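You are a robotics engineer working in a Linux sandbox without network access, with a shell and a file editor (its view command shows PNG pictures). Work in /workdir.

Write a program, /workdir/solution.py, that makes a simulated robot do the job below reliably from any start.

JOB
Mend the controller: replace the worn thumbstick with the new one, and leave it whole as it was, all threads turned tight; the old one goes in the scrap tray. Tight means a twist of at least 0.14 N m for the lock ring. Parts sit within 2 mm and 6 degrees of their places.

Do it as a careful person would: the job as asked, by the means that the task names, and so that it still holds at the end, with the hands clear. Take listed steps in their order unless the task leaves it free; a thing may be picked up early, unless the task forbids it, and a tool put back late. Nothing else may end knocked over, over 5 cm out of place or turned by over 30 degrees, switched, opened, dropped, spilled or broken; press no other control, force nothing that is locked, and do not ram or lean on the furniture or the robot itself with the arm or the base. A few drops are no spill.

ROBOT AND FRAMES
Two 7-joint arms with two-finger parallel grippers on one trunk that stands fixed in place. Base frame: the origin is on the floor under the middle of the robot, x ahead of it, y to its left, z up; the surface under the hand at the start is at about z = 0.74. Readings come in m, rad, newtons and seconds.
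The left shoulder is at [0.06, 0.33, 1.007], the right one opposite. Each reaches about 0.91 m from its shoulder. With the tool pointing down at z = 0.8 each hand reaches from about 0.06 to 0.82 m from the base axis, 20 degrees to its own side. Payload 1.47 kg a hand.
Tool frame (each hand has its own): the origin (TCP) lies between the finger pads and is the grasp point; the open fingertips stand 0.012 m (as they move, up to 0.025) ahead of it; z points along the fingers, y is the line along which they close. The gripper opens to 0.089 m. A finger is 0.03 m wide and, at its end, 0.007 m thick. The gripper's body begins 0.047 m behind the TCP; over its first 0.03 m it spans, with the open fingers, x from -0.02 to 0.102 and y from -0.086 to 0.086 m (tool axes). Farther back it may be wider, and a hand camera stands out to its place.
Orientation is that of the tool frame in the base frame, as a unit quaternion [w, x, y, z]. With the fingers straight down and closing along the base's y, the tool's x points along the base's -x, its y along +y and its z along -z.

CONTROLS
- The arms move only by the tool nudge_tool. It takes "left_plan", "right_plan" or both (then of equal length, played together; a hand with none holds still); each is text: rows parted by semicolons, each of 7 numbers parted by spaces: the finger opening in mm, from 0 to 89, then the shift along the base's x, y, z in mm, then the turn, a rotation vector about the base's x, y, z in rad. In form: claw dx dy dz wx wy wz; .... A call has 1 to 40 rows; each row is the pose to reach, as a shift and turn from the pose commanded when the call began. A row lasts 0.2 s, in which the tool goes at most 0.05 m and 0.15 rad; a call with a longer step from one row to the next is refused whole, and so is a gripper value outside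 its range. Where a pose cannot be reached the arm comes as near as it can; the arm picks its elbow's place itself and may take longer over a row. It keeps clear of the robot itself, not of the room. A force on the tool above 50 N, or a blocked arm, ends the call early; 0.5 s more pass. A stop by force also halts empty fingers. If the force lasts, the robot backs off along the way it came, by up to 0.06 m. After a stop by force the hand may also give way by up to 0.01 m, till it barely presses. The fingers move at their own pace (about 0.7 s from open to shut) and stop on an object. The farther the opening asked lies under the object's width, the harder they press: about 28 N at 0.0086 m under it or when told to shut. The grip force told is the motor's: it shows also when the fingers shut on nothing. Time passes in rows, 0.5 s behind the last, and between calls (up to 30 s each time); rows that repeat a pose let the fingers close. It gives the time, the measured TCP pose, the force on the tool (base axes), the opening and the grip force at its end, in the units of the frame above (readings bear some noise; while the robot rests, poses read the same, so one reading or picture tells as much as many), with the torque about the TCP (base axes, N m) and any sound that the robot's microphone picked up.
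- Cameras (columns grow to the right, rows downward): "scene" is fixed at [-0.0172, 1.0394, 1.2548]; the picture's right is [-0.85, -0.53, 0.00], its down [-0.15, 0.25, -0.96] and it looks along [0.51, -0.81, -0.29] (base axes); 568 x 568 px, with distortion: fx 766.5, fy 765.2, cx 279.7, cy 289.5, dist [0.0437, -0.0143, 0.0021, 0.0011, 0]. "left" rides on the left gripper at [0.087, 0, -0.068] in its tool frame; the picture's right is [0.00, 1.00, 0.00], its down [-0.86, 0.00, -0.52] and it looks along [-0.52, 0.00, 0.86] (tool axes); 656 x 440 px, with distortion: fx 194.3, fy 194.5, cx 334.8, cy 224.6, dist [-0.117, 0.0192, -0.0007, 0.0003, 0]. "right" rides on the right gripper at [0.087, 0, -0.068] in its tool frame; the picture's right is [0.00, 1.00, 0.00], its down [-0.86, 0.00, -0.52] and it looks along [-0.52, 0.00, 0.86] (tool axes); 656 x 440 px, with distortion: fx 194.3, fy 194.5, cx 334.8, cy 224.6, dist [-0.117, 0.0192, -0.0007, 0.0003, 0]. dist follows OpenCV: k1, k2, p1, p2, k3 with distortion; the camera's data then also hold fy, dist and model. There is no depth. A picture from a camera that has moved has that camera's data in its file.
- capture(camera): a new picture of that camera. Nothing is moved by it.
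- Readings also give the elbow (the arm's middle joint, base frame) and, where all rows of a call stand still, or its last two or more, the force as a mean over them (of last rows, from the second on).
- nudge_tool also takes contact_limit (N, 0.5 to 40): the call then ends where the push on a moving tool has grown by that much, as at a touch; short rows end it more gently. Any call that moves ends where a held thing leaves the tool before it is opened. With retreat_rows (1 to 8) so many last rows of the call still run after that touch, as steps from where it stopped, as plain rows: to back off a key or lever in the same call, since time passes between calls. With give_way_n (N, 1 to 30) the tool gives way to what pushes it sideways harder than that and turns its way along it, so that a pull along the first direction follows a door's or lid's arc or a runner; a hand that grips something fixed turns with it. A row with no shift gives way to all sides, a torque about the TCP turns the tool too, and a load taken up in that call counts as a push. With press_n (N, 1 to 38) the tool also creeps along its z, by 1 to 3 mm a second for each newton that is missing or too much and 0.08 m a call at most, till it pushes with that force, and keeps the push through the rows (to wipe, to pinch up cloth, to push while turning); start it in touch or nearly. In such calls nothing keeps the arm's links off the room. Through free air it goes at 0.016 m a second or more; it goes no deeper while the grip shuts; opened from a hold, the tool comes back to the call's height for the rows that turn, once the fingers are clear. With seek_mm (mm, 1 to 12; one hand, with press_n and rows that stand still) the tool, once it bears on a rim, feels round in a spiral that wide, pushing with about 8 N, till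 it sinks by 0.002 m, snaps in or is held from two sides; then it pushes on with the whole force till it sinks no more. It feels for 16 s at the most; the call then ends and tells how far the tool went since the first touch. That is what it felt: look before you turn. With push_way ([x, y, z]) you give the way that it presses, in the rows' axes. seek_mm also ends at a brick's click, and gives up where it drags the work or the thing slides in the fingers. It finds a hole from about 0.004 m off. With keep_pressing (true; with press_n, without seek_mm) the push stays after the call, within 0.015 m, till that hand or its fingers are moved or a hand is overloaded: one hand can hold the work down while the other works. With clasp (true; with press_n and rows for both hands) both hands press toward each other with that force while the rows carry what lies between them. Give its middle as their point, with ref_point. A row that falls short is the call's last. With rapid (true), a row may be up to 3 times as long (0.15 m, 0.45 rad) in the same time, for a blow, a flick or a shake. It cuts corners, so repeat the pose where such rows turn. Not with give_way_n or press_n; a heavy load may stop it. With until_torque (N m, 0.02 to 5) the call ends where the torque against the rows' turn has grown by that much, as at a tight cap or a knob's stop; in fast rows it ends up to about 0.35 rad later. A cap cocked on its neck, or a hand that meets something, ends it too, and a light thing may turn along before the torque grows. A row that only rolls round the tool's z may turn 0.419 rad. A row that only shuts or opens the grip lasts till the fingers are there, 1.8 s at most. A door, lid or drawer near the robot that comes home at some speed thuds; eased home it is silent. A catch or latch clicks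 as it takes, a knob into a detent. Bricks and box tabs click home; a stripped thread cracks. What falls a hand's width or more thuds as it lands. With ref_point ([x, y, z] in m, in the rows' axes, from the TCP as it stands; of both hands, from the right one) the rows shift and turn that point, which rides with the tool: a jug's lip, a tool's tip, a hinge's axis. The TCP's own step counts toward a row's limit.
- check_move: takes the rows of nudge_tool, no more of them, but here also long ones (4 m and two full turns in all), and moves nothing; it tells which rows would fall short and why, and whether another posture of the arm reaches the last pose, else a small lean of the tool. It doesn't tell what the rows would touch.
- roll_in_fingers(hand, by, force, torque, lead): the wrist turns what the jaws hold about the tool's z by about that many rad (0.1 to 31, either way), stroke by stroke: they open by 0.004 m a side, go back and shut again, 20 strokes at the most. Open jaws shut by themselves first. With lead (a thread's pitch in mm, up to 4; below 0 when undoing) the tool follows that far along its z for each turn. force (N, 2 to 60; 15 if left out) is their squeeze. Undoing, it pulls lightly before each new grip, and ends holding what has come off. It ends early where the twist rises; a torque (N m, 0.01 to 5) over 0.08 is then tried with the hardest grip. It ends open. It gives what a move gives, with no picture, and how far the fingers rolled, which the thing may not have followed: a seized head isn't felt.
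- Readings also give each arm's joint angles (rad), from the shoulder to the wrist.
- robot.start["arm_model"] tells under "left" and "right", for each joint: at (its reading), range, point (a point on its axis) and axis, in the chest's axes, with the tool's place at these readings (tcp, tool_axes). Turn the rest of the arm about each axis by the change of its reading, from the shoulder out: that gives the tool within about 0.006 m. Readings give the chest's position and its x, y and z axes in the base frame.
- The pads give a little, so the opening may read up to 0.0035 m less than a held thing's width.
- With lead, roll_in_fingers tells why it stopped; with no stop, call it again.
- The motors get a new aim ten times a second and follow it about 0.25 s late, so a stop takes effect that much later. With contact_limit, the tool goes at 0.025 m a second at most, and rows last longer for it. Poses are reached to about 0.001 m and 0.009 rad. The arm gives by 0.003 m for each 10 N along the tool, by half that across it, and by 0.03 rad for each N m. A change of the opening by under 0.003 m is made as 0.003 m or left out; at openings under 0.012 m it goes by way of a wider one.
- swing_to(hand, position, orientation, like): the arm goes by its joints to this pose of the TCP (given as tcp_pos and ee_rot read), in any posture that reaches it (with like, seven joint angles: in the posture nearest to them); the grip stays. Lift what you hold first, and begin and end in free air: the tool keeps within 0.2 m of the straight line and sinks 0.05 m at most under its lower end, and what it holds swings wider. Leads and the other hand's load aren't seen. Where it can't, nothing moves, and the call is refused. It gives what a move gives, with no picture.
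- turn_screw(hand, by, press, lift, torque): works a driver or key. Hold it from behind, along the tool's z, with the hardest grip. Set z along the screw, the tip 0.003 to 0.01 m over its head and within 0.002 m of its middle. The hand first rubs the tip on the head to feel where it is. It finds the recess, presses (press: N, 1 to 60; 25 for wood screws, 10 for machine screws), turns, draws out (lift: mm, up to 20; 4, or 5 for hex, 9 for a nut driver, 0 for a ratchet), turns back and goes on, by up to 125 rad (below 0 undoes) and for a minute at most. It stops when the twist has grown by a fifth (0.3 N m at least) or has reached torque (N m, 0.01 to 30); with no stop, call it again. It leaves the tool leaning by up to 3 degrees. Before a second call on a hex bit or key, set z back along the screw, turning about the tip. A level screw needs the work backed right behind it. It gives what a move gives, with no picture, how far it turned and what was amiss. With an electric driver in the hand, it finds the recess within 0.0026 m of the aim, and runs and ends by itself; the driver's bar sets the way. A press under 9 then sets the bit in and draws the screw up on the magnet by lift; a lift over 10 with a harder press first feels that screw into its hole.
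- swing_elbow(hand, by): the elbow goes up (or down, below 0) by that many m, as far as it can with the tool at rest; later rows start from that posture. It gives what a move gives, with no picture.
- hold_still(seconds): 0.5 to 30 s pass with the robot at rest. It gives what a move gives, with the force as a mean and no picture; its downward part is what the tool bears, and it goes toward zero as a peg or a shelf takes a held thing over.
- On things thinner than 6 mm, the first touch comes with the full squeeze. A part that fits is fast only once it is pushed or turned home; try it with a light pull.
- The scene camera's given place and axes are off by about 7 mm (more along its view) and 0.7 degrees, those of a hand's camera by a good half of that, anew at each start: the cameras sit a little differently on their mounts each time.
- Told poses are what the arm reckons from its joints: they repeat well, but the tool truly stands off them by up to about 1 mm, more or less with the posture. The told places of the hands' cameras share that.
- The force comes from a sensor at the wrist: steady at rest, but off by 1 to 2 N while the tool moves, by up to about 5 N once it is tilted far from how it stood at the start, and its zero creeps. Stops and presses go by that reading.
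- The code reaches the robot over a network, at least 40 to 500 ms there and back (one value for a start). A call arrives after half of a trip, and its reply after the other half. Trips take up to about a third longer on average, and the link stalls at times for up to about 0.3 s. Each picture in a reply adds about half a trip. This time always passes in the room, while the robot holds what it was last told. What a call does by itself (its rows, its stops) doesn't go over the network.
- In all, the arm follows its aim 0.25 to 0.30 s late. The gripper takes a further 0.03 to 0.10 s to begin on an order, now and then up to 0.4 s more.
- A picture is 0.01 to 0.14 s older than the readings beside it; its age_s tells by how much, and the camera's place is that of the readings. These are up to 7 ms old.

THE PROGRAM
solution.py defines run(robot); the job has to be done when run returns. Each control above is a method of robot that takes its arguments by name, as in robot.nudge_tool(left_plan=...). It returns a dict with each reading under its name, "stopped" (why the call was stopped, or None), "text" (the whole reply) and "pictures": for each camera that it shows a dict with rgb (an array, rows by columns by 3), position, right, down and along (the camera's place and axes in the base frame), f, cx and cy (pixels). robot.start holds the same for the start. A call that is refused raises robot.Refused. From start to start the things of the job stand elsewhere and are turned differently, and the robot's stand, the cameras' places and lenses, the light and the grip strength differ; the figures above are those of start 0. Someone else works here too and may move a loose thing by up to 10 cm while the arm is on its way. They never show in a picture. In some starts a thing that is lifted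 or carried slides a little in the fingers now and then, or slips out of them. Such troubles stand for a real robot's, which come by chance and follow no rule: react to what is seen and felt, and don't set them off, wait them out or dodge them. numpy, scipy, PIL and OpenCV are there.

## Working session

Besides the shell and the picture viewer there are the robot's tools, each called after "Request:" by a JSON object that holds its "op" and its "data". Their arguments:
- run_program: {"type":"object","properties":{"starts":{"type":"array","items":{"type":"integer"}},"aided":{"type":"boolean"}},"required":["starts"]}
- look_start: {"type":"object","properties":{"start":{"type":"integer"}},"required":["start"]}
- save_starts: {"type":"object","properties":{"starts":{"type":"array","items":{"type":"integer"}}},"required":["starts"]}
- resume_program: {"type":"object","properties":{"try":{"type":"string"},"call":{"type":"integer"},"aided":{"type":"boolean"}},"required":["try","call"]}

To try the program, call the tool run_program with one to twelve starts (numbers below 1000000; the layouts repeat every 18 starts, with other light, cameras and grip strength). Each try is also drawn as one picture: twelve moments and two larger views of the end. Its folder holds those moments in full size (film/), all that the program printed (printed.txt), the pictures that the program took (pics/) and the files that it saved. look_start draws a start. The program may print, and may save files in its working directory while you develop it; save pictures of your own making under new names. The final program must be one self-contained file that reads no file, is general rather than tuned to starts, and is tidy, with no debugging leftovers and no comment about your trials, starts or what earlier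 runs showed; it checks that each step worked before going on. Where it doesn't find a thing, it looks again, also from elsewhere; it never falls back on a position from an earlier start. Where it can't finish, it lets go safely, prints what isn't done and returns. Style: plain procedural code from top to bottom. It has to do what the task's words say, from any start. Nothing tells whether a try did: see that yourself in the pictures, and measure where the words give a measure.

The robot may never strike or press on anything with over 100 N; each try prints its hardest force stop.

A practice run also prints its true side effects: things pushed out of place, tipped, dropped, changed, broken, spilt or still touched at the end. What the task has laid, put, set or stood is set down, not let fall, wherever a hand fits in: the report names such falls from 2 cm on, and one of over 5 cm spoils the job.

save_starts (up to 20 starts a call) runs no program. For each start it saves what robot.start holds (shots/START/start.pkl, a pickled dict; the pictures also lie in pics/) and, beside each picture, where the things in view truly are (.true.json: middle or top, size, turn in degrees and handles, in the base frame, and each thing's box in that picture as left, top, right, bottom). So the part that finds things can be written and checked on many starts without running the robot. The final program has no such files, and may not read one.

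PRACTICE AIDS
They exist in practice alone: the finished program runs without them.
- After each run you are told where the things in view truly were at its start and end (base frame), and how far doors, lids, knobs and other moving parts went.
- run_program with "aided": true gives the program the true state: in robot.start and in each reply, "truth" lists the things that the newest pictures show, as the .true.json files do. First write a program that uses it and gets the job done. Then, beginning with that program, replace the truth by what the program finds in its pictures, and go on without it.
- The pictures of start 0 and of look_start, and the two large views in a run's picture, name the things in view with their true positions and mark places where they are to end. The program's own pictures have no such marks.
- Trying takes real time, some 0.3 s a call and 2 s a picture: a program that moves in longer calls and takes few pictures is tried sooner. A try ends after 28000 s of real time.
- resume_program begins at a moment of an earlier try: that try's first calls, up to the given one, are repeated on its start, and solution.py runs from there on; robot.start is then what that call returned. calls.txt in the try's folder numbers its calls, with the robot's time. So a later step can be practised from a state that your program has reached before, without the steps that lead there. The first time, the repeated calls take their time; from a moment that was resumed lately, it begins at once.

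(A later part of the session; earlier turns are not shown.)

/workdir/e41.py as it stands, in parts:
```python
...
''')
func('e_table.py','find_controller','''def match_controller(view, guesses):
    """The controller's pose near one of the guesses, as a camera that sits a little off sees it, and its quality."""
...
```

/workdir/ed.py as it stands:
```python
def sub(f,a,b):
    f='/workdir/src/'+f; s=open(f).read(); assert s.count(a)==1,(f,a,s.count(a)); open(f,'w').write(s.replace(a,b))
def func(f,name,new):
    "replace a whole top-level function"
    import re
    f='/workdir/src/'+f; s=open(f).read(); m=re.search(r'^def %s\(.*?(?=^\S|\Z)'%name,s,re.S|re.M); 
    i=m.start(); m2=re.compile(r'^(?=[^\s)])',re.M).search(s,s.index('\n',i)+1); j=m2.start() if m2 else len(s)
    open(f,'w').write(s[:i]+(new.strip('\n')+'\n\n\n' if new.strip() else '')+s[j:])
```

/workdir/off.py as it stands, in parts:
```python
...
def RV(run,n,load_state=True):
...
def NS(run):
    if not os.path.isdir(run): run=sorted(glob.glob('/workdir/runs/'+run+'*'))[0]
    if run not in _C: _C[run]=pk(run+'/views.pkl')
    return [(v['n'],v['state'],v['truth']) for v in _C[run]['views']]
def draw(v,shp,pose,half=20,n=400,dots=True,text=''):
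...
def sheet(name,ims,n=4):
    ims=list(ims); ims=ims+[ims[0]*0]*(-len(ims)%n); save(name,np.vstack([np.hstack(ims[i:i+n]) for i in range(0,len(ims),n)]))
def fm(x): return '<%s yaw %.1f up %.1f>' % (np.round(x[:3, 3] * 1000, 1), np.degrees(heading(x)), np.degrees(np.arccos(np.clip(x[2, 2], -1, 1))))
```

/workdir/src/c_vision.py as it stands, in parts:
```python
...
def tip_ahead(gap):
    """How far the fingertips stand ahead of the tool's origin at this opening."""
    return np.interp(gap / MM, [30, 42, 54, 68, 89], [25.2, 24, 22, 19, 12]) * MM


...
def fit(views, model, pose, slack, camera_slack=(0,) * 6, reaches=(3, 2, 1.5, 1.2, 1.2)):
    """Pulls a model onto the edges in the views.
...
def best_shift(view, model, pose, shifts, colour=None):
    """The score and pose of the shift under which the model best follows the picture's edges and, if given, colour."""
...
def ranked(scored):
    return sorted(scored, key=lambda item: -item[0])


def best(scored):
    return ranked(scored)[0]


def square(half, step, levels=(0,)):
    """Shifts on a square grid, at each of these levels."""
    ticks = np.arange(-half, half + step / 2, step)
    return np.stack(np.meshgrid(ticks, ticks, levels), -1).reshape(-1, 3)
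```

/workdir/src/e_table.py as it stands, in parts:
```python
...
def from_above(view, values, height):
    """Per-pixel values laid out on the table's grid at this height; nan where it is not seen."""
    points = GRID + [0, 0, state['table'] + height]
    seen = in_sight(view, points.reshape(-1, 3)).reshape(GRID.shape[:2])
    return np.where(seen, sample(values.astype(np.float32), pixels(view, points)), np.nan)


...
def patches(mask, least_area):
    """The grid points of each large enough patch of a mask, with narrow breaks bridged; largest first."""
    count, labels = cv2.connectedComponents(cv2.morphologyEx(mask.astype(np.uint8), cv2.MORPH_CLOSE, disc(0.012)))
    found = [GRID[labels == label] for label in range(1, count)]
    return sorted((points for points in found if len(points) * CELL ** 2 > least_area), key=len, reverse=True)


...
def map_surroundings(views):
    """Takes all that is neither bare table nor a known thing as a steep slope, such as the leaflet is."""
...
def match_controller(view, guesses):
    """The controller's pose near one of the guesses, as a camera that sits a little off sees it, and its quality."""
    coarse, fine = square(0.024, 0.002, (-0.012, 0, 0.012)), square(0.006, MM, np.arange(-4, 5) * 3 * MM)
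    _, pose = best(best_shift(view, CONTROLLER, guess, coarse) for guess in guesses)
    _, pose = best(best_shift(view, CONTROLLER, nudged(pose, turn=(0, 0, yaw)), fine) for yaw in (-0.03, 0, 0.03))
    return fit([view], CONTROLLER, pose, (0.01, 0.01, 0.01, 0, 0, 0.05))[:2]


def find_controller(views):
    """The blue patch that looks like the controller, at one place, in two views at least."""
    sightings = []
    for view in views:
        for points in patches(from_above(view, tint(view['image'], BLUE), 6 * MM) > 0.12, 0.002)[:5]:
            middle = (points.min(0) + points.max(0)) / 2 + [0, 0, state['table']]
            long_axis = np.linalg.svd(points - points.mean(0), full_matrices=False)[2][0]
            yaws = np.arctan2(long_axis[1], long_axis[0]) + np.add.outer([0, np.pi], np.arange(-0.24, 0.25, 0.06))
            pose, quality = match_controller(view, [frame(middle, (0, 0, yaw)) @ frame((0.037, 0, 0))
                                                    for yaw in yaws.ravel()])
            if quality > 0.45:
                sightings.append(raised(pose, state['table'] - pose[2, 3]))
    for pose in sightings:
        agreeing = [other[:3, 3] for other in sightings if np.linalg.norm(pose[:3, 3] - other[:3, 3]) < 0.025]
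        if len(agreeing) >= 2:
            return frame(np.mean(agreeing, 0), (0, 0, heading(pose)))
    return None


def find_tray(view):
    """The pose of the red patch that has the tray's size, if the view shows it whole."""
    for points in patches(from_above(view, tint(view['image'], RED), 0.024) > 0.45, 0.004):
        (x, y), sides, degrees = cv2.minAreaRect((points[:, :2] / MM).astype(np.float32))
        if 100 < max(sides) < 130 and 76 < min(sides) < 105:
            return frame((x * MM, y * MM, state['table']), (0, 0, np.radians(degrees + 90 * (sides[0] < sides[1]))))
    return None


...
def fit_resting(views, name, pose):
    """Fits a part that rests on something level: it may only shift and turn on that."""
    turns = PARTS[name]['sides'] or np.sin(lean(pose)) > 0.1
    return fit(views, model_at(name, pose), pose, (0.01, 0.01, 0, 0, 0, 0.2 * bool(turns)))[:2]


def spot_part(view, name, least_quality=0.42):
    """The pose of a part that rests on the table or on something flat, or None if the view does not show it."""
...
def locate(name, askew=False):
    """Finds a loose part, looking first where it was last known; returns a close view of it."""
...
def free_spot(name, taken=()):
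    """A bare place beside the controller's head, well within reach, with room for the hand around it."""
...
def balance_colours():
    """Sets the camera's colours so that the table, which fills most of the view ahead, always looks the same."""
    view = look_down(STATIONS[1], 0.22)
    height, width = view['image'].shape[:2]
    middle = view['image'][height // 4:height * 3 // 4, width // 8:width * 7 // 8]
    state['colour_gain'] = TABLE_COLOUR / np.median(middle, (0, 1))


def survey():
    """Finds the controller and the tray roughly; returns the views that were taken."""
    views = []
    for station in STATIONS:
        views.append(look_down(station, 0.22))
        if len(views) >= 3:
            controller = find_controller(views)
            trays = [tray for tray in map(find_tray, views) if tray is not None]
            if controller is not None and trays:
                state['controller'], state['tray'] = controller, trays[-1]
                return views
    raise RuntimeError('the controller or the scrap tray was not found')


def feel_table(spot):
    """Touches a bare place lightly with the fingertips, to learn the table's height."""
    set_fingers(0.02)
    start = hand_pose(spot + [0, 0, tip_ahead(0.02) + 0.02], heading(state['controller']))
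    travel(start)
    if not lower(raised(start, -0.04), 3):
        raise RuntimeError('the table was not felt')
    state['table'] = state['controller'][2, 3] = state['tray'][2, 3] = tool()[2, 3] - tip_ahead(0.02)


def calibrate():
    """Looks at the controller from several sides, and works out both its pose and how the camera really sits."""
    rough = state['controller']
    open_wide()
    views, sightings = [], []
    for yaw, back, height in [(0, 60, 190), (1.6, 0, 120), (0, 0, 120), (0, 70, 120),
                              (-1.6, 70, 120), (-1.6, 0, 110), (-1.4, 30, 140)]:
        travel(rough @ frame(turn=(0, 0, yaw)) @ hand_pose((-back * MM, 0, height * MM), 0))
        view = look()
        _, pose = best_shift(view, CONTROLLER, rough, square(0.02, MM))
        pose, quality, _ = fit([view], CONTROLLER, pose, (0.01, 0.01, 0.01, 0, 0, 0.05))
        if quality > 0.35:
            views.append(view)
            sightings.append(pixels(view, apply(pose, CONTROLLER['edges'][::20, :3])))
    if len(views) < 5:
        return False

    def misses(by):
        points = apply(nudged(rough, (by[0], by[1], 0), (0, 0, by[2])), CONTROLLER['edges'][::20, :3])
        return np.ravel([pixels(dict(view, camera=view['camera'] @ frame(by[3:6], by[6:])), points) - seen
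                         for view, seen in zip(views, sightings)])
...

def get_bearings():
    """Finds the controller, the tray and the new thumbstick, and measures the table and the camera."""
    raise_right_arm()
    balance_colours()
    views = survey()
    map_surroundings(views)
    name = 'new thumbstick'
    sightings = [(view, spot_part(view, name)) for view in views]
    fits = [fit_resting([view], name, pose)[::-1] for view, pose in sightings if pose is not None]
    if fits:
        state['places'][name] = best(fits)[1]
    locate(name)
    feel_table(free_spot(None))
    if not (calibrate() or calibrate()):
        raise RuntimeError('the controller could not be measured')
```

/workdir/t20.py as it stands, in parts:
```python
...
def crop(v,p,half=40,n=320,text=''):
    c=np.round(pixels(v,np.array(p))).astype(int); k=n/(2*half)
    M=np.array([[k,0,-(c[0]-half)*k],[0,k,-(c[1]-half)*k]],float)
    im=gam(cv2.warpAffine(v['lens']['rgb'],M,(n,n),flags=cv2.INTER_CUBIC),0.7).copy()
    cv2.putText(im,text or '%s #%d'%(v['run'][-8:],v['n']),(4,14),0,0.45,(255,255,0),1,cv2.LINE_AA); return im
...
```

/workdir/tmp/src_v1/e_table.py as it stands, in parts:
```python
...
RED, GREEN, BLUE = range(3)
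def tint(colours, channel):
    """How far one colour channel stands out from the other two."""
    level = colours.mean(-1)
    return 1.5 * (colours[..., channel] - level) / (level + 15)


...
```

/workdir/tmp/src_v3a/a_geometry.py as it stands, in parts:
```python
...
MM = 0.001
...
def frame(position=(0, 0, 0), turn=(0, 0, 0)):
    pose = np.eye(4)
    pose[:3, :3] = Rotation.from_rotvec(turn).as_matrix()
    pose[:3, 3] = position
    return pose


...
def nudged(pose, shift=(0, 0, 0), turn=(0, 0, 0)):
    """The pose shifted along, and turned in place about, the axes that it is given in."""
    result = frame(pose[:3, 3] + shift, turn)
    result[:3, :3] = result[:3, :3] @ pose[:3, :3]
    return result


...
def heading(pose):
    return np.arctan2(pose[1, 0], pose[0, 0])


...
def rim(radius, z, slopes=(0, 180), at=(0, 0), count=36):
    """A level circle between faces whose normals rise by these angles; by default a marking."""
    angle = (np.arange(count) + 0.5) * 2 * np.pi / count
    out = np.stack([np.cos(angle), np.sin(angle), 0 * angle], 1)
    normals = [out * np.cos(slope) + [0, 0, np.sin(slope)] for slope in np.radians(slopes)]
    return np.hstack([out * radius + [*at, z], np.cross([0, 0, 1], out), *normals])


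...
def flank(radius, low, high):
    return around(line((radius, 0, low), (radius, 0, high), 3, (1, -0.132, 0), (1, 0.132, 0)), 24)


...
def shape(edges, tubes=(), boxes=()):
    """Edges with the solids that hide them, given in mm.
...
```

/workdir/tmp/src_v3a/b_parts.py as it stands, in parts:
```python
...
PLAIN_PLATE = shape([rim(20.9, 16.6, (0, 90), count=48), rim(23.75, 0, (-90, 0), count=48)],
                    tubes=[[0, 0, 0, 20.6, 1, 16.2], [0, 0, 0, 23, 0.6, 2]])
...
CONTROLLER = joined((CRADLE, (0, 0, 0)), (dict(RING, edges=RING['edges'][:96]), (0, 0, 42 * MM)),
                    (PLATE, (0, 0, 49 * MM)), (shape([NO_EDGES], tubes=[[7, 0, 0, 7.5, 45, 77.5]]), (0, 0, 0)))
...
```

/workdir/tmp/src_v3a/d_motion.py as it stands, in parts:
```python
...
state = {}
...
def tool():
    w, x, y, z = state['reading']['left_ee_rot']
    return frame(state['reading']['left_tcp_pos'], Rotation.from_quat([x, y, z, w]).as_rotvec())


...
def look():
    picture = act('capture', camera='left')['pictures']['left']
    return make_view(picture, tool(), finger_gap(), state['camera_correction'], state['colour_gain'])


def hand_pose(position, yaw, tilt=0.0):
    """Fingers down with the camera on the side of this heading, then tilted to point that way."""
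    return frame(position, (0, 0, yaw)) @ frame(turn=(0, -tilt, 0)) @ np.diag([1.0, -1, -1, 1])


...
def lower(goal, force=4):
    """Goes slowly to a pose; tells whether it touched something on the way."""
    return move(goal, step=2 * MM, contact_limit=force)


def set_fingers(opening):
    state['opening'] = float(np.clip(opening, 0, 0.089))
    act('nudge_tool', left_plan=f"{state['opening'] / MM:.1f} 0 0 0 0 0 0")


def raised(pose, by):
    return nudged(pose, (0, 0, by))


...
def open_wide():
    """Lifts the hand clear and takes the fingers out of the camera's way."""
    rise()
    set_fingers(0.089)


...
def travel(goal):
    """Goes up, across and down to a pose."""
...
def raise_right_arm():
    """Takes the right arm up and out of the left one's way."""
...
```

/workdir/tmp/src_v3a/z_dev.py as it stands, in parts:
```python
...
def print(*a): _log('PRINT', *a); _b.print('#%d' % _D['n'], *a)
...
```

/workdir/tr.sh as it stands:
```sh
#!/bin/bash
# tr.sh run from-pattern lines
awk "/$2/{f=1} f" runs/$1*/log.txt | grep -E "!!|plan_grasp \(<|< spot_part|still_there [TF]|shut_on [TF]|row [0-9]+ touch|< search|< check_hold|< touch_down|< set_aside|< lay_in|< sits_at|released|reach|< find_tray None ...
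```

```bash
cd /workdir && cat > e42.py <<'EOF'
from ed import *
sub('e_table.py','''            if quality > 0.45:
                sightings.append(raised(pose, state['table'] - pose[2, 3]))
    for pose in sightings:
        agreeing = [other[:3, 3] for other in sightings if np.linalg.norm(pose[:3, 3] - other[:3, 3]) < 0.025]
''','''            if quality > 0.52:
                sightings.append((quality, raised(pose, state['table'] - pose[2, 3])))
    for _, pose in ranked(sightings):
        agreeing = [other[:3, 3] for _, other in sightings if np.linalg.norm(pose[:3, 3] - other[:3, 3]) < 0.025]
''')
func('e_table.py','find_tray','''def find_tray(*views):
    """The pose of the red patch that has the tray's size, from the last of the views that shows it whole."""
    for view in reversed(views):
        for points in patches(from_above(view, tint(view['image'], RED), 0.024) > 0.45, 0.004):
            (x, y), sides, degrees = cv2.minAreaRect((points[:, :2] / MM).astype(np.float32))
            if 100 < max(sides) < 130 and 76 < min(sides) < 105:
                yaw = np.radians(degrees + 90 * (sides[0] < sides[1]))
                return frame((x * MM, y * MM, state['table']), (0, 0, yaw))
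    return None
''')
sub('e_table.py','''            controller = find_controller(views)
            trays = [tray for tray in map(find_tray, views) if tray is not None]
            if controller is not None and trays:
                state['controller'], state['tray'] = controller, trays[-1]
                return views
''','''            state['controller'], state['tray'] = find_controller(views), find_tray(*views)
            if state['controller'] is not None and state['tray'] is not None:
                return views
''')
func('e_table.py','feel_table','''def feel_table(spot):
    """Touches a bare place lightly with the fingertips, and corrects all heights by what that shows."""
    set_fingers(0.02)
    start = hand_pose(spot + [0, 0, tip_ahead(0.02) + 0.02], heading(state['controller']))
    travel(start)
    if not lower(raised(start, -0.04), 3):
        raise RuntimeError('the table was not felt')
    higher = tool()[2, 3] - tip_ahead(0.02) - state['table']
    state['table'] += higher
    for pose in state['controller'], state['tray'], *state['places'].values():
        pose[2, 3] += higher
    state['camera_correction'] = state['camera_correction'] @ frame(higher * look()['camera'][2, :3])
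''')
sub('e_table.py','''        _, pose = best_shift(view, CONTROLLER, rough, square(0.02, MM))
        pose, quality, _ = fit([view], CONTROLLER, pose, (0.01, 0.01, 0.01, 0, 0, 0.05))
        if quality > 0.35:
''','''        pose, quality = match_controller(view, [rough])
        if quality > 0.4:
''')
sub('e_table.py','''    rough = state['controller']
    open_wide()
    views, sightings''','''    rough = state['controller']
    views, sightings''')
func('e_table.py','get_bearings','''def get_bearings():
    """Finds the controller, the tray and the new thumbstick, and measures the camera and the table."""
    raise_right_arm()
    balance_colours()
    views = survey()
    if not (calibrate() or calibrate()):
        raise RuntimeError('the controller could not be measured')
    views = [dict(view, camera=view['camera'] @ state['camera_correction']) for view in views]
    tray = find_tray(*views)
    if tray is not None:
        state['tray'] = tray
    map_surroundings(views)
    name = 'new thumbstick'
    sightings = [(view, spot_part(view, name)) for view in views]
    fits = [fit_resting([view], name, pose)[::-1] for view, pose in sightings if pose is not None]
    if fits:
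        state['places'][name] = best(fits)[1]
    locate(name)
    feel_table(free_spot(None))
''')
EOF
python e42.py; ./tr.sh 022_start137 'put_in \(face' 70 200
```

```text
< spot_part None 9.1s T [0.484, 0.282, 0.762] 86.0 100 
< spot_part <[757.5 104.2 763.3] yaw 14.9 up 100.3> 4.5s T [0.484, 0.282, 0.762] 86.0 100 
< spot_part <[474.3 287.1 763.3] yaw 173.6 up 100.3> 8.0s T [0.484, 0.282, 0.762] 86.0 100 
< spot_part None 7.3s T [0.484, 0.282, 0.762] 86.0 100 
< spot_part <[732.5 234.  763.3] yaw 5.6 up 100.3> 5.3s T [0.484, 0.282, 0.762] 86.0 100 
< spot_part <[ 790.7 -117.4  763.3] yaw -96.2 up 100.3> 7.3s T [0.484, 0.282, 0.762] 86.0 100 
< spot_part <[758.6 357.  763.3] yaw 119.5 up 100.3> 3.4s T [0.484, 0.282, 0.762] 86.0 100 
< spot_part None 3.4s T [0.484, 0.282, 0.762] 86.0 100 
< spot_part <[477.3 281.5 756.4] yaw 15.0 up 180.0> 3.8s T [0.484, 0.282, 0.762] 86.0 100 
< spot_part <[476.2 281.4 763.3] yaw 175.5 up 100.3> 0.7s T [0.484, 0.282, 0.762] 86.0 100 
< spot_part None 3.1s T [0.484, 0.282, 0.762] 86.0 100 
< spot_part <[798.7 342.6 763.3] yaw -69.4 up 100.3> 0.7s T [0.484, 0.282, 0.762] 86.0 100 
< spot_part <[797.9 329.8 763.3] yaw -77.8 up 100.3> 0.8s T [0.484, 0.282, 0.762] 86.0 100 
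< spot_part <[476.4 291.6 763.3] yaw -178.6 up 100.3> 3.9s T [0.484, 0.282, 0.762] 86.0 100 
< spot_part <[476.1 288.9 763.3] yaw 179.6 up 100.3> 2.8s T [0.484, 0.282, 0.762] 86.0 100 
< spot_part None 3.0s T [0.484, 0.282, 0.762] 86.0 100 
< search_around (<[493.4 277.6 757.3] yaw 48.4 up 87.2>, view#316) 46.4s T [0.484, 0.282, 0.762] 86.0 100 
< plan_grasp (<[467.1 277.2 775.7] yaw -169.5 up 151.4>, (41.9, 17, 0), False) 0.4s T [0.484, 0.282, 0.762] 86.0 100 
< still_there True 0.0s T [0.484, 0.282, 0.762] 86.0 100 
< still_there False 0.0s T [0.484, 0.282, 0.762] 86.0 100 
< spot_part None 3.2s T [0.484, 0.282, 0.762] 86.0 100 
< spot_part <[758.7  96.9 763.3] yaw 4.5 up 100.3> 4.8s T [0.484, 0.282, 0.762] 86.0 100 
< spot_part <[474.1 281.3 763.3] yaw 172.4 up 100.3> 3.9s T [0.484, 0.282, 0.762] 86.0 100 
< spot_part <[779.7 -14.2 763.3] yaw 19.3 up 100.3> 4.6s T [0.484, 0.282, 0.762] 86.0 100 
< spot_part <[478.7 276.7 763.3] yaw -179.2 up 100.3> 4.0s T [0.484, 0.282, 0.762] 86.0 100 
< spot_part None 4.7s T [0.484, 0.282, 0.762] 86.0 100 
< spot_part <[474.4 274.9 763.3] yaw 176.6 up 100.3> 3.7s T [0.484, 0.282, 0.762] 86.0 100 
< spot_part None 2.8s T [0.484, 0.282, 0.762] 86.0 100 
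< spot_part <[477.6 280.8 756.4] yaw 105.0 up 180.0> 4.4s T [0.484, 0.282, 0.762] 86.0 100 
< spot_part <[477.2 277.9 756.4] yaw -30.0 up 180.0> 3.5s T [0.484, 0.282, 0.762] 86.0 100 
< spot_part None 3.3s T [0.484, 0.282, 0.762] 86.0 100 
< spot_part <[798.6 342.2 763.3] yaw -69.6 up 100.3> 0.7s T [0.484, 0.282, 0.762] 86.0 100 
< spot_part <[797.3 329.8 763.3] yaw -80.3 up 100.3> 0.7s T [0.484, 0.282, 0.762] 86.0 100 
< spot_part None 2.3s T [0.484, 0.282, 0.762] 86.0 100 
< spot_part <[724.4 287.7 763.3] yaw 16.1 up 100.3> 3.7s T [0.484, 0.282, 0.762] 86.0 100 
< spot_part <[476.5 289.8 763.3] yaw -179.7 up 100.3> 3.1s T [0.484, 0.282, 0.762] 86.0 100 
< search_around (<[493.4 287.8 764.7] yaw 64.5 up 83.5>, view#367) 46.9s T [0.484, 0.282, 0.762] 86.0 100 
< plan_grasp (<[471.9 291.1 786. ] yaw 159.7 up 165.7>, (41.9, 17, 0), False) 0.3s T [0.484, 0.282, 0.762] 86.0 100 
< still_there False 0.0s T [0.484, 0.282, 0.762] 86.0 100 
< search_around (<[477.9 279.2 763.7] yaw -92.2 up 90.8>, view#383) 46.9s T [0.484, 0.282, 0.762] 86.0 100 
< plan_grasp (<[504.4 276.9 781. ] yaw -5.1 up 151.4>, (41.9, 17, 0), False) 0.3s T [0.484, 0.282, 0.762] 86.0 100 
< still_there False 0.0s T [0.484, 0.282, 0.762] 86.0 100 
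< spot_part None 2.9s T [0.484, 0.282, 0.762] 86.0 100 
< spot_part <[473.2 282.3 763.3] yaw 172.8 up 100.3> 5.0s T [0.484, 0.282, 0.762] 86.0 100 
< spot_part <[473.7 281.3 763.3] yaw 172.4 up 100.3> 3.4s T [0.484, 0.282, 0.762] 86.0 100 
< spot_part None 3.4s T [0.484, 0.282, 0.762] 86.0 100 
< spot_part <[779.6 -14.2 763.3] yaw 19.5 up 100.3> 4.3s T [0.484, 0.282, 0.762] 86.0 100 
< spot_part <[496.8 272.7 763.3] yaw -15.7 up 100.3> 4.1s T [0.484, 0.282, 0.762] 86.0 100 
< spot_part None 4.8s T [0.484, 0.282, 0.762] 86.0 100 
< spot_part <[474.1 274.  763.3] yaw 177.7 up 100.3> 3.6s T [0.484, 0.282, 0.762] 86.0 100 
< spot_part <[724.8 289.  763.3] yaw -13.2 up 100.3> 3.1s T [0.484, 0.282, 0.762] 86.0 100 
< spot_part <[477.  281.6 756.4] yaw 75.0 up 180.0> 3.7s T [0.484, 0.282, 0.762] 86.0 100 
< spot_part <[476.2 282.  763.3] yaw 174.5 up 100.3> 1.1s T [0.484, 0.282, 0.762] 86.0 100 
< spot_part None 2.8s T [0.484, 0.282, 0.762] 86.0 100 
< spot_part <[799.  343.  763.3] yaw -70.0 up 100.3> 0.7s T [0.484, 0.282, 0.762] 86.0 100 
< spot_part <[797.7 329.9 763.3] yaw -77.4 up 100.3> 0.7s T [0.484, 0.282, 0.762] 86.0 100 
< spot_part <[495.3 285.5 763.3] yaw -2.1 up 100.3> 2.8s T [0.484, 0.282, 0.762] 86.0 100 
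< spot_part <[495.4 292.8 763.3] yaw 3.4 up 100.3> 2.9s T [0.484, 0.282, 0.762] 86.0 100 
< spot_part None 2.7s T [0.484, 0.282, 0.762] 86.0 100 
< search_around (<[495.  291.8 765.9] yaw 86.5 up 89.2>, view#431) 39.7s T [0.484, 0.282, 0.762] 86.0 100 
< plan_grasp (<[469.  296.3 783.7] yaw 160.7 up 151.4>, (41.9, 17, 0), False) 0.3s T [0.484, 0.282, 0.762] 86.0 100 
< still_there False 0.0s T [0.484, 0.282, 0.762] 86.0 100 
< spot_part None 2.5s T [0.484, 0.282, 0.762] 86.0 100 
< spot_part <[473.3 282.6 763.3] yaw 172.7 up 100.3> 4.9s T [0.484, 0.282, 0.762] 86.0 100 
< spot_part <[474.  284.6 763.3] yaw 173.0 up 100.3> 3.8s T [0.484, 0.282, 0.762] 86.0 100 
< spot_part None 3.3s T [0.484, 0.282, 0.762] 86.0 100 
< spot_part <[779.5 -14.2 763.3] yaw 19.8 up 100.3> 4.9s T [0.484, 0.282, 0.762] 86.0 100 
< spot_part None 4.4s T [0.484, 0.282, 0.762] 86.0 100 
< spot_part <[732.3 234.8 763.3] yaw 6.1 up 100.3> 5.3s T [0.484, 0.282, 0.762] 86.0 100 
< spot_part <[ 791.  -117.2  763.3] yaw -96.1 up 100.3> 4.8s T [0.484, 0.282, 0.762] 86.0 100 
```

```bash
cd /workdir && cat t20.py | head -30; grep -n "view#" runs/022_start137/log.txt | grep -E "search_around|locate" | head -20; grep -n -E "released|slipped|!!" runs/022_start137/log.txt | cut -c1-200
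```

```text
from off import *
def crop(v,p,half=40,n=320,text=''):
    c=np.round(pixels(v,np.array(p))).astype(int); k=n/(2*half)
    M=np.array([[k,0,-(c[0]-half)*k],[0,k,-(c[1]-half)*k]],float)
    im=gam(cv2.warpAffine(v['lens']['rgb'],M,(n,n),flags=cv2.INTER_CUBIC),0.7).copy()
    cv2.putText(im,text or '%s #%d'%(v['run'][-8:],v['n']),(4,14),0,0.45,(255,255,0),1,cv2.LINE_AA); return im
if __name__=='__main__':
  ims=[]
  for run,name,n0 in [('017_start128','worn thumbstick',129),('017_start132','worn thumbstick',94),('017_start130','dust collar',81),('017_start127','lock ring',50)]:
    for n,st,T in [x for x in NS(run) if x[0]>n0][:4]:
        v=RV(run,n); ims.append(crop(v,T[name]['centre']))
  sheet('a',ims)
64:< locate view#13 10.3s T [0.578, -0.003, 0.756] 85.0 0 
455:      < search_around (<[531.8 244.3 754.7] yaw 15.0 up 177.6>, view#107) 142.7s T [0.532, 0.245, 0.749] 100.0 180 
456:    < locate view#107 319.7s T [0.532, 0.245, 0.749] 100.0 180 
551:    < locate view#127 52.5s T [0.532, 0.245, 0.749] 100.0 180 
660:    < locate view#174 3.7s T [0.646, -0.104, 0.748] -167.0 95 
673:    < locate view#177 3.9s T [0.646, -0.104, 0.748] -167.0 95 
731:    < locate view#203 4.4s T [0.578, -0.003, 0.756] 85.0 0 
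775:    < locate view#222 4.8s T [0.544, -0.001, 0.756] -178.0 0 
828:    < locate view#251 4.2s T [0.469, 0.012, 0.744] -90.0 0 
1074:      < search_around (<[493.4 277.6 757.3] yaw 48.4 up 87.2>, view#316) 46.4s T [0.484, 0.282, 0.762] 86.0 100 
1075:    < locate view#316 173.4s T [0.484, 0.282, 0.762] 86.0 100 
1310:      < search_around (<[493.4 287.8 764.7] yaw 64.5 up 83.5>, view#367) 46.9s T [0.484, 0.282, 0.762] 86.0 100 
1311:    < locate view#367 173.2s T [0.484, 0.282, 0.762] 86.0 100 
1411:      < search_around (<[477.9 279.2 763.7] yaw -92.2 up 90.8>, view#383) 46.9s T [0.484, 0.282, 0.762] 86.0 100 
1412:    < locate view#383 49.1s T [0.484, 0.282, 0.762] 86.0 100 
1640:      < search_around (<[495.  291.8 765.9] yaw 86.5 up 89.2>, view#431) 39.7s T [0.484, 0.282, 0.762] 86.0 100 
1641:    < locate view#431 155.3s T [0.484, 0.282, 0.762] 86.0 100 
1876:      < search_around (<[477.9 277.9 762.1] yaw -94.8 up 90.7>, view#482) 47.0s T [0.484, 0.282, 0.762] 86.0 100 
1877:    < locate view#482 173.1s T [0.484, 0.282, 0.762] 86.0 100 
1974:      < search_around (<[495.1 291.2 765.7] yaw 83.5 up 89.3>, view#497) 43.4s T [0.484, 0.282, 0.762] 86.0 100 
105:      !!MOVED #41 lock ring [0.575, 0.14, 0.788] -90.0 -> [0.575, 0.14, 0.797] 79.0 0 tcp [0.5742, 0.1399, 0.8142]
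130:      released lock ring [0.601, 0.278, 0.746] -90.0 0
153:    !!DROP face plate [0.52 0.23 0.85]
155:    !!SLIDE #62 face plate [ 1.4  -0.44 21.  ] [ 22.4    6.06 105.03] [0.532, 0.245, 0.749] 100.0 180 0.0301
156:    PRINT The face plate slipped out of the fingers.
161:      released face plate [0.532, 0.245, 0.749] 100.0 180
588:      released face plate [0.484, 0.282, 0.762] 86.0 100
624:      released dust collar [0.469, 0.012, 0.744] -90.0 0
646:    !!DROP worn thumbstick [0.57 0.08 0.86]
648:    !!SLIDE #171 worn thumbstick [-3.14 -0.28 13.81] [112.2  148.28 108.21] [0.646, -0.104, 0.748] -167.0 95 0.004
649:    PRINT The worn thumbstick slipped out of the fingers.
654:      released worn thumbstick [0.646, -0.104, 0.748] -167.0 95
703:      released worn thumbstick [0.495, -0.183, 0.752] -135.0 95
753:    !!DROP new thumbstick [0.58 0.14 0.85]
755:    !!SLIDE #214 new thumbstick [-2.24 -0.72 12.91] [-41.88 140.62 100.1 ] [0.544, -0.001, 0.756] -178.0 0 0.004
756:    PRINT The new thumbstick slipped out of the fingers.
760:    released new thumbstick [0.544, -0.001, 0.756] -178.0 0
810:    released new thumbstick [0.582, 0.141, 0.801] -180.0 0
860:    released dust collar [0.582, 0.14, 0.799] -91.0 0
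```

```bash
cd /workdir && sed -n 156,200p runs/022_start137/log.txt | cut -c1-170 | grep -v "^ *#" | head -40; cat > t42.py <<'EOF'
from t20 import *
run='022_start137'
ns=NS(run); ims=[]
for n,st,T in [x for x in ns if x[0]>62][:3]+[x for x in ns if 100<x[0]<130][:5]+[x for x in ns if x[0]>270][:4]:
    v=RV(run,n); ims.append(crop(v,T['face plate']['centre'],half=50))
sheet('a',ims)
EOF
python t42.py
```

```text
    PRINT The face plate slipped out of the fingers.
  < set_aside False 2.9s  
  > pick_up (face plate)
    > locate (face plate)
      released face plate [0.532, 0.245, 0.749] 100.0 180
      > spot_part (view#65, face plate)
        fit (view#65) <[531.1 244.2 756.4] yaw -60.0 up 180.0> q=0.46 [-0.23  0.47  0.  ] [0. 0. 0.] 
        fit (view#65) <[531.1 244.2 756.4] yaw 30.0 up 180.0> q=0.46 [-0.23  0.47  0.  ] [ 0. -0.  0.] 
        fit (view#65) <[531.1 244.2 756.4] yaw -45.0 up 180.0> q=0.46 [-0.23  0.47  0.  ] [ 0. -0.  0.] 
      < spot_part None 4.0s T [0.532, 0.245, 0.749] 100.0 180 
      > scan_table (face plate, 0.2)
        > spot_part (view#67, face plate, 0.33)
          fit (view#67) <[530.6 241.2 739.8] yaw -17.6 up 0.0> q=0.40 [-0.58 -0.03  0.  ] [ 0.    0.   -2.62] 
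          fit (view#67) <[531.3 241.  739.8] yaw 77.1 up 0.0> q=0.37 [-1.13 -0.2   0.  ] [0.   0.   2.08] 
          fit (view#67) <[533.8 242.6 739.8] yaw 33.4 up 0.0> q=0.36 [-1.01 -1.04  0.  ] [0.   0.   3.42] 
          fit (view#67) <[539.9 251.9 763.3] yaw 58.7 up 100.3> q=0.36 [ 1.08 -0.43  0.  ] [-0.    0.   -1.28] 
          fit (view#67) <[535.5 253.6 763.3] yaw 73.6 up 100.3> q=0.36 [-1.23  0.17  0.  ] [ 0.    0.   -1.36] 
          fit (view#67) <[531.8 244.2 756.4] yaw 30.0 up 180.0> q=0.71 [-0.62  0.63  0.  ] [0. 0. 0.] 
          fit (view#67) <[531.8 244.2 756.4] yaw -30.0 up 180.0> q=0.71 [-0.62  0.63  0.  ] [ 0. -0.  0.] 
          fit (view#67) <[531.8 244.2 756.4] yaw -165.0 up 180.0> q=0.71 [-0.62  0.63  0.  ] [0. 0. 0.] 
        < spot_part <[531.8 244.2 756.4] yaw -30.0 up 180.0> 5.6s T [0.532, 0.245, 0.749] 100.0 180 
        > spot_part (view#69, face plate, 0.33)
          fit (view#69) <[526.8 255.3 763.3] yaw 100.0 up 100.3> q=0.41 [ 0.91 -0.4   0.  ] [ 0.    0.   -4.99] 
          fit (view#69) <[528.6 257.1 763.3] yaw 87.8 up 100.3> q=0.47 [ 2.   -0.34  0.  ] [ 0.   -0.   -2.16] 
          fit (view#69) <[525.1 251.8 763.3] yaw 117.3 up 100.3> q=0.40 [1.28 0.8  0.  ] [ 0.   -0.   -2.74] 
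          fit (view#69) <[530.2 238.5 739.8] yaw -166.1 up 0.0> q=0.36 [-0.99 -0.29  0.  ] [ 0.    0.   -1.07] 
          fit (view#69) <[532.9 247.5 739.8] yaw 44.9 up 0.0> q=0.37 [-0.67  0.33  0.  ] [ 0.    0.   -0.09] 
          fit (view#69) <[535.9 259.1 763.3] yaw 93.8 up 100.3> q=0.51 [-0.12  0.43  0.  ] [-0.    0.    3.82] 
          fit (view#69) <[540.6 253.9 763.3] yaw 62.8 up 100.3> q=0.51 [ 0.58 -0.84  0.  ] [0.   0.   2.75] 
          fit (view#69) <[539.3 256.2 763.3] yaw 75.6 up 100.3> q=0.44 [ 1.32 -0.82  0.  ] [-0.   -0.    0.64] 
          fit (view#69) <[531.7 244.4 756.4] yaw -75.0 up 180.0> q=0.52 [0.51 1.96 0.  ] [-0. -0.  0.] 
          fit (view#69) <[531.7 244.4 756.4] yaw -120.0 up 180.0> q=0.52 [0.51 1.96 0.  ] [0. 0. 0.] 
          fit (view#69) <[531.7 244.4 756.4] yaw -90.0 up 180.0> q=0.52 [0.51 1.96 0.  ] [0. 0. 0.] 
          fit (view#69) <[723.6 301.5 763.3] yaw -75.0 up 100.3> q=0.37 [-0.25  0.29  0.  ] [-0.   -0.    0.05] 
        < spot_part <[531.7 244.4 756.4] yaw -90.0 up 180.0> 5.9s T [0.532, 0.245, 0.749] 100.0 180 
        > spot_part (view#71, face plate)
          fit (view#71) <[530.8 244.2 756.4] yaw 120.0 up 180.0> q=0.47 [-0.07  0.37  0.  ] [-0.  0.  0.] 
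          fit (view#71) <[530.8 244.2 756.4] yaw -60.0 up 180.0> q=0.47 [-0.07  0.37  0.  ] [0. 0. 0.] 
          fit (view#71) <[530.8 244.2 756.4] yaw 60.0 up 180.0> q=0.47 [-0.07  0.37  0.  ] [ 0. -0.  0.] 
        < spot_part None 5.9s T [0.532, 0.245, 0.749] 100.0 180 
```

View /workdir/tmp/a.png

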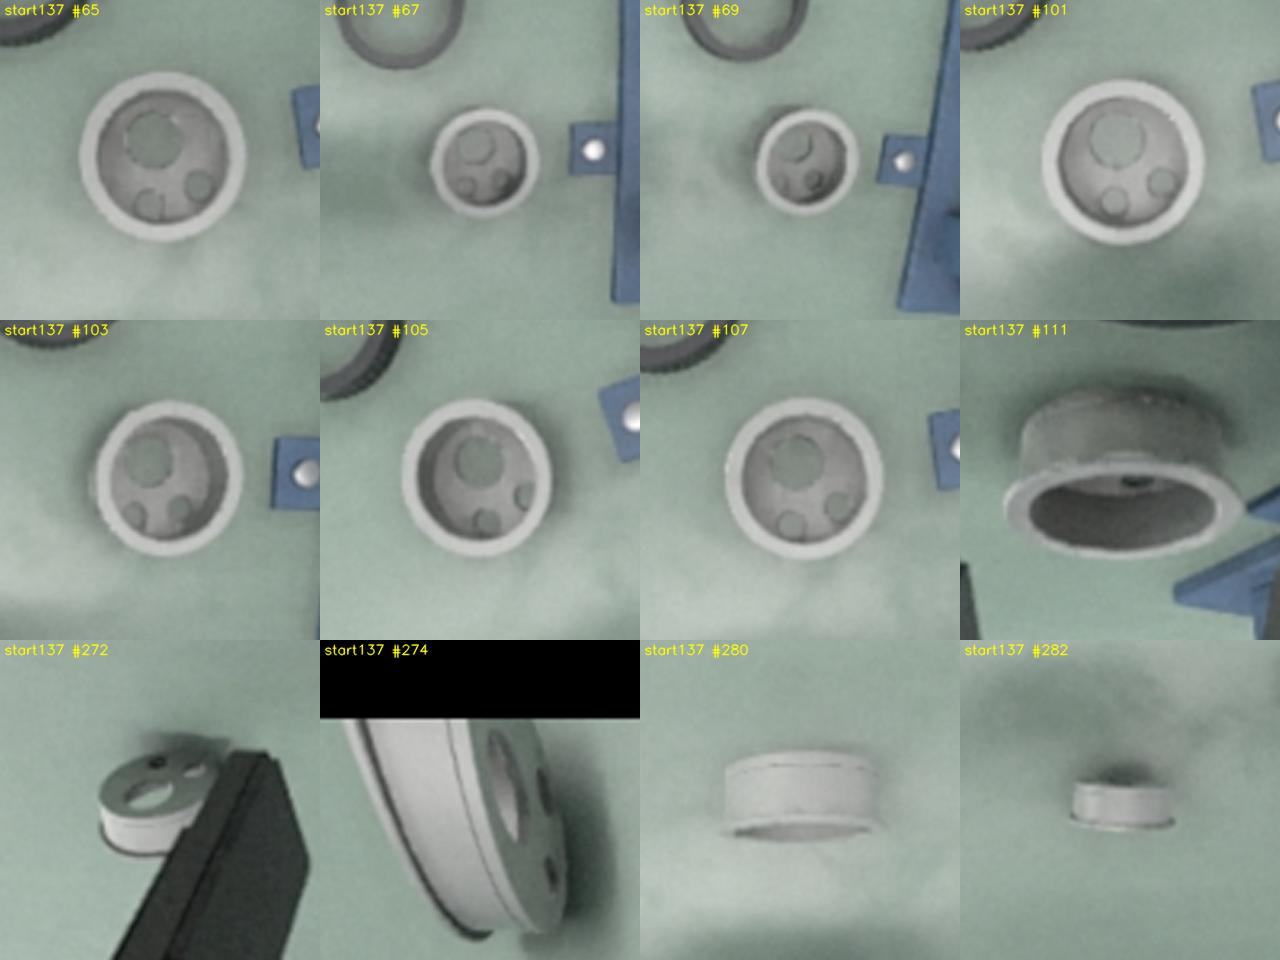

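```bash
cd /workdir && cat > t43.py <<'EOF'
from t20 import *
run='022_start137'
ns=NS(run)
up=[n for n,s,T in ns if n in (65,71,101,103,105,107,111)]
vs=[RV(run,n) for n in up]
pose=frame((0.5312,0.2443,state['table']+0.0166),(np.pi,0,0))
pose,q,_=fit(vs,PLAIN_PLATE,pose,(0.01,0.01,0.002,0,0,0)); print(fm(pose),q,state['table'])
for r in np.arange(17.5,20.6,0.25):
    m=shape([rim(r,0,count=48)],tubes=[[0,0,0,20.6,1,16.2]])
    print(r,round(fit(vs,m,pose,(1e-5,1e-5,0,0,0,0),reaches=(1.2,))[1],2),end='; ')
print()
for r in np.arange(22.5,25,0.25):
    m=shape([rim(r,0,count=48)],tubes=[[0,0,0,20.6,1,16.2]])
    print(r,round(fit(vs,m,pose,(1e-5,1e-5,0,0,0,0),reaches=(1.2,))[1],2),end='; ')
print()
ims=[draw(v,PLAIN_PLATE,pose) for v in vs[-3:]]
side=[n for n,s,T in ns if 270<n<330]
print(side)
vs=[RV(run,n) for n in (272,274,280,282,312,314,316)]
pose=nudged(frame((0.476,0.282,0.7633),(0,0,np.radians(175)))@frame(turn=(0,1.75,0)))
_,pose=best(best_shift(vs[2],PLAIN_PLATE,pose,square(0.01,0.0005)) for k in [0])
pose,q,_=fit(vs,PLAIN_PLATE,pose,(0.01,0.01,0.002,0.1,0.1,0.1)); print(fm(pose),q)
ims+=[draw(v,PLAIN_PLATE,pose) for v in vs]
sheet('a',ims)
EOF
python t43.py
```

```text
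<[531.5 244.2 754.4] yaw 0.0 up 180.0> 0.5527393233418935 0.7398
17.5 0.03; 17.75 0.05; 18.0 0.14; 18.25 0.29; 18.5 0.48; 18.75 0.65; 19.0 0.71; 19.25 0.63; 19.5 0.45; 19.75 0.26; 20.0 0.13; 20.25 0.05; 20.5 0.03; 
22.5 0.16; 22.75 0.29; 23.0 0.45; 23.25 0.58; 23.5 0.63; 23.75 0.57; 24.0 0.43; 24.25 0.27; 24.5 0.15; 24.75 0.08; 
[272, 274, 280, 282, 284, 286, 288, 290, 292, 294, 296, 298, 300, 302, 304, 306, 308, 310, 312, 314, 316, 324, 326]
<[472.  284.5 762.6] yaw -5.0 up 102.6> 0.17878417563064425
```

View /workdir/tmp/a.png

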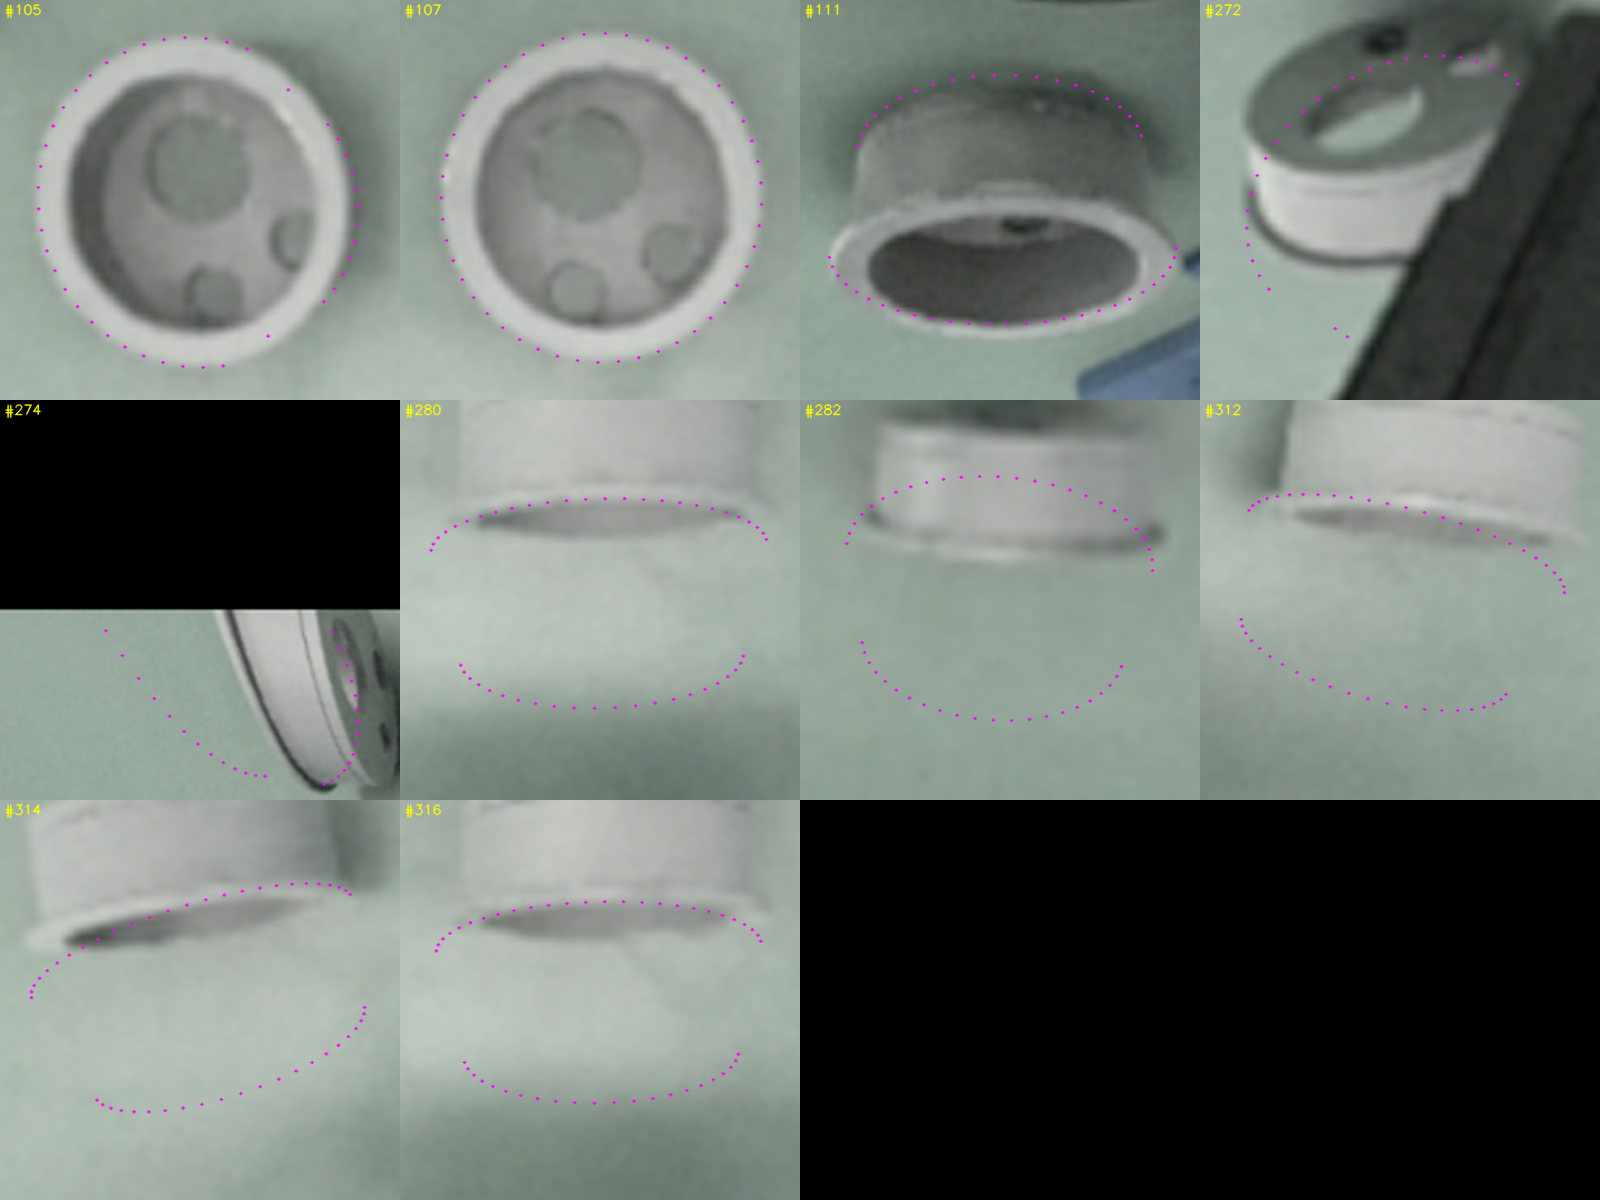

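```bash
cd /workdir && cat > t43.py <<'EOF'
from t20 import *
run='022_start137'
ns=NS(run)
def M(Ri=18.6,Rf=23.3,t=1.5,z0=0,R=20.9,H=16.6):
    return shape([rim(R,H,(0,90),count=48),rim(Rf,z0,(-90,0),count=48),rim(Rf,z0+t,(0,90),count=48),rim(Ri,z0,count=48),flank(R,4,16)],tubes=[[0,0,0,20.6,1,16.2],[0,0,0,22.8,0.6,1.2]])
up=[RV(run,n) for n in (65,67,69,71,101,103,105,107,111)]
side=[RV(run,n) for n in (272,274,280,282,312,314,316)]
p1=frame((0.5315,0.2443,state['table']+0.0166),(np.pi,0,0))
p2=frame((0.476,0.282,0.7633),(0,0,np.radians(-5)))@frame(turn=(0,1.75,0))
_,p2=best_shift(side[2],M(),p2,square(0.01,0.0005))
p2,q,_=fit(side,M(),p2,(0.01,0.01,0.002,0.1,0.1,0.1)); print(fm(p2),q)
par=dict(Ri=18.6,Rf=23.3,t=1.5,z0=0,R=20.9)
def sc(par):
    a=fit(up,M(**par),p1,(0.001,0.001,0,0,0,0),reaches=(1.5,1.2)); b=fit(side,M(**par),p2,(0.001,0.001,0.001,0.02,0.02,0.02),reaches=(1.5,1.2))
    return a[1]+b[1],a,b
for it in range(2):
  for k in par:
    c=[(sc(dict(par,**{k:par[k]+d}))[0],par[k]+d) for d in (-0.6,-0.3,-0.15,0,0.15,0.3,0.6)]
    par[k]=max(c)[1]
  print(par,sc(par)[1][1],sc(par)[2][1])
_,a,b=sc(par); print(fm(a[0]),fm(b[0]))
sheet('a',[draw(v,M(**par),a[0]) for v in up[-3:]]+[draw(v,M(**par),b[0]) for v in side])
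EOF
python t43.py
```

```text
<[474.9 282.5 762.5] yaw 174.4 up 100.3> 0.39414525510042325
{'Ri': 18.75, 'Rf': 23.3, 't': 1.5, 'z0': -0.15, 'R': 20.299999999999997} 0.7568918749757366 0.3954000540598914
{'Ri': 18.75, 'Rf': 23.3, 't': 1.2, 'z0': -0.3, 'R': 19.699999999999996} 0.770403471192136 0.39262494851840507
<[531.5 244.2 756.4] yaw 0.0 up 180.0> <[475.2 282.6 762.4] yaw 174.4 up 100.3>
```

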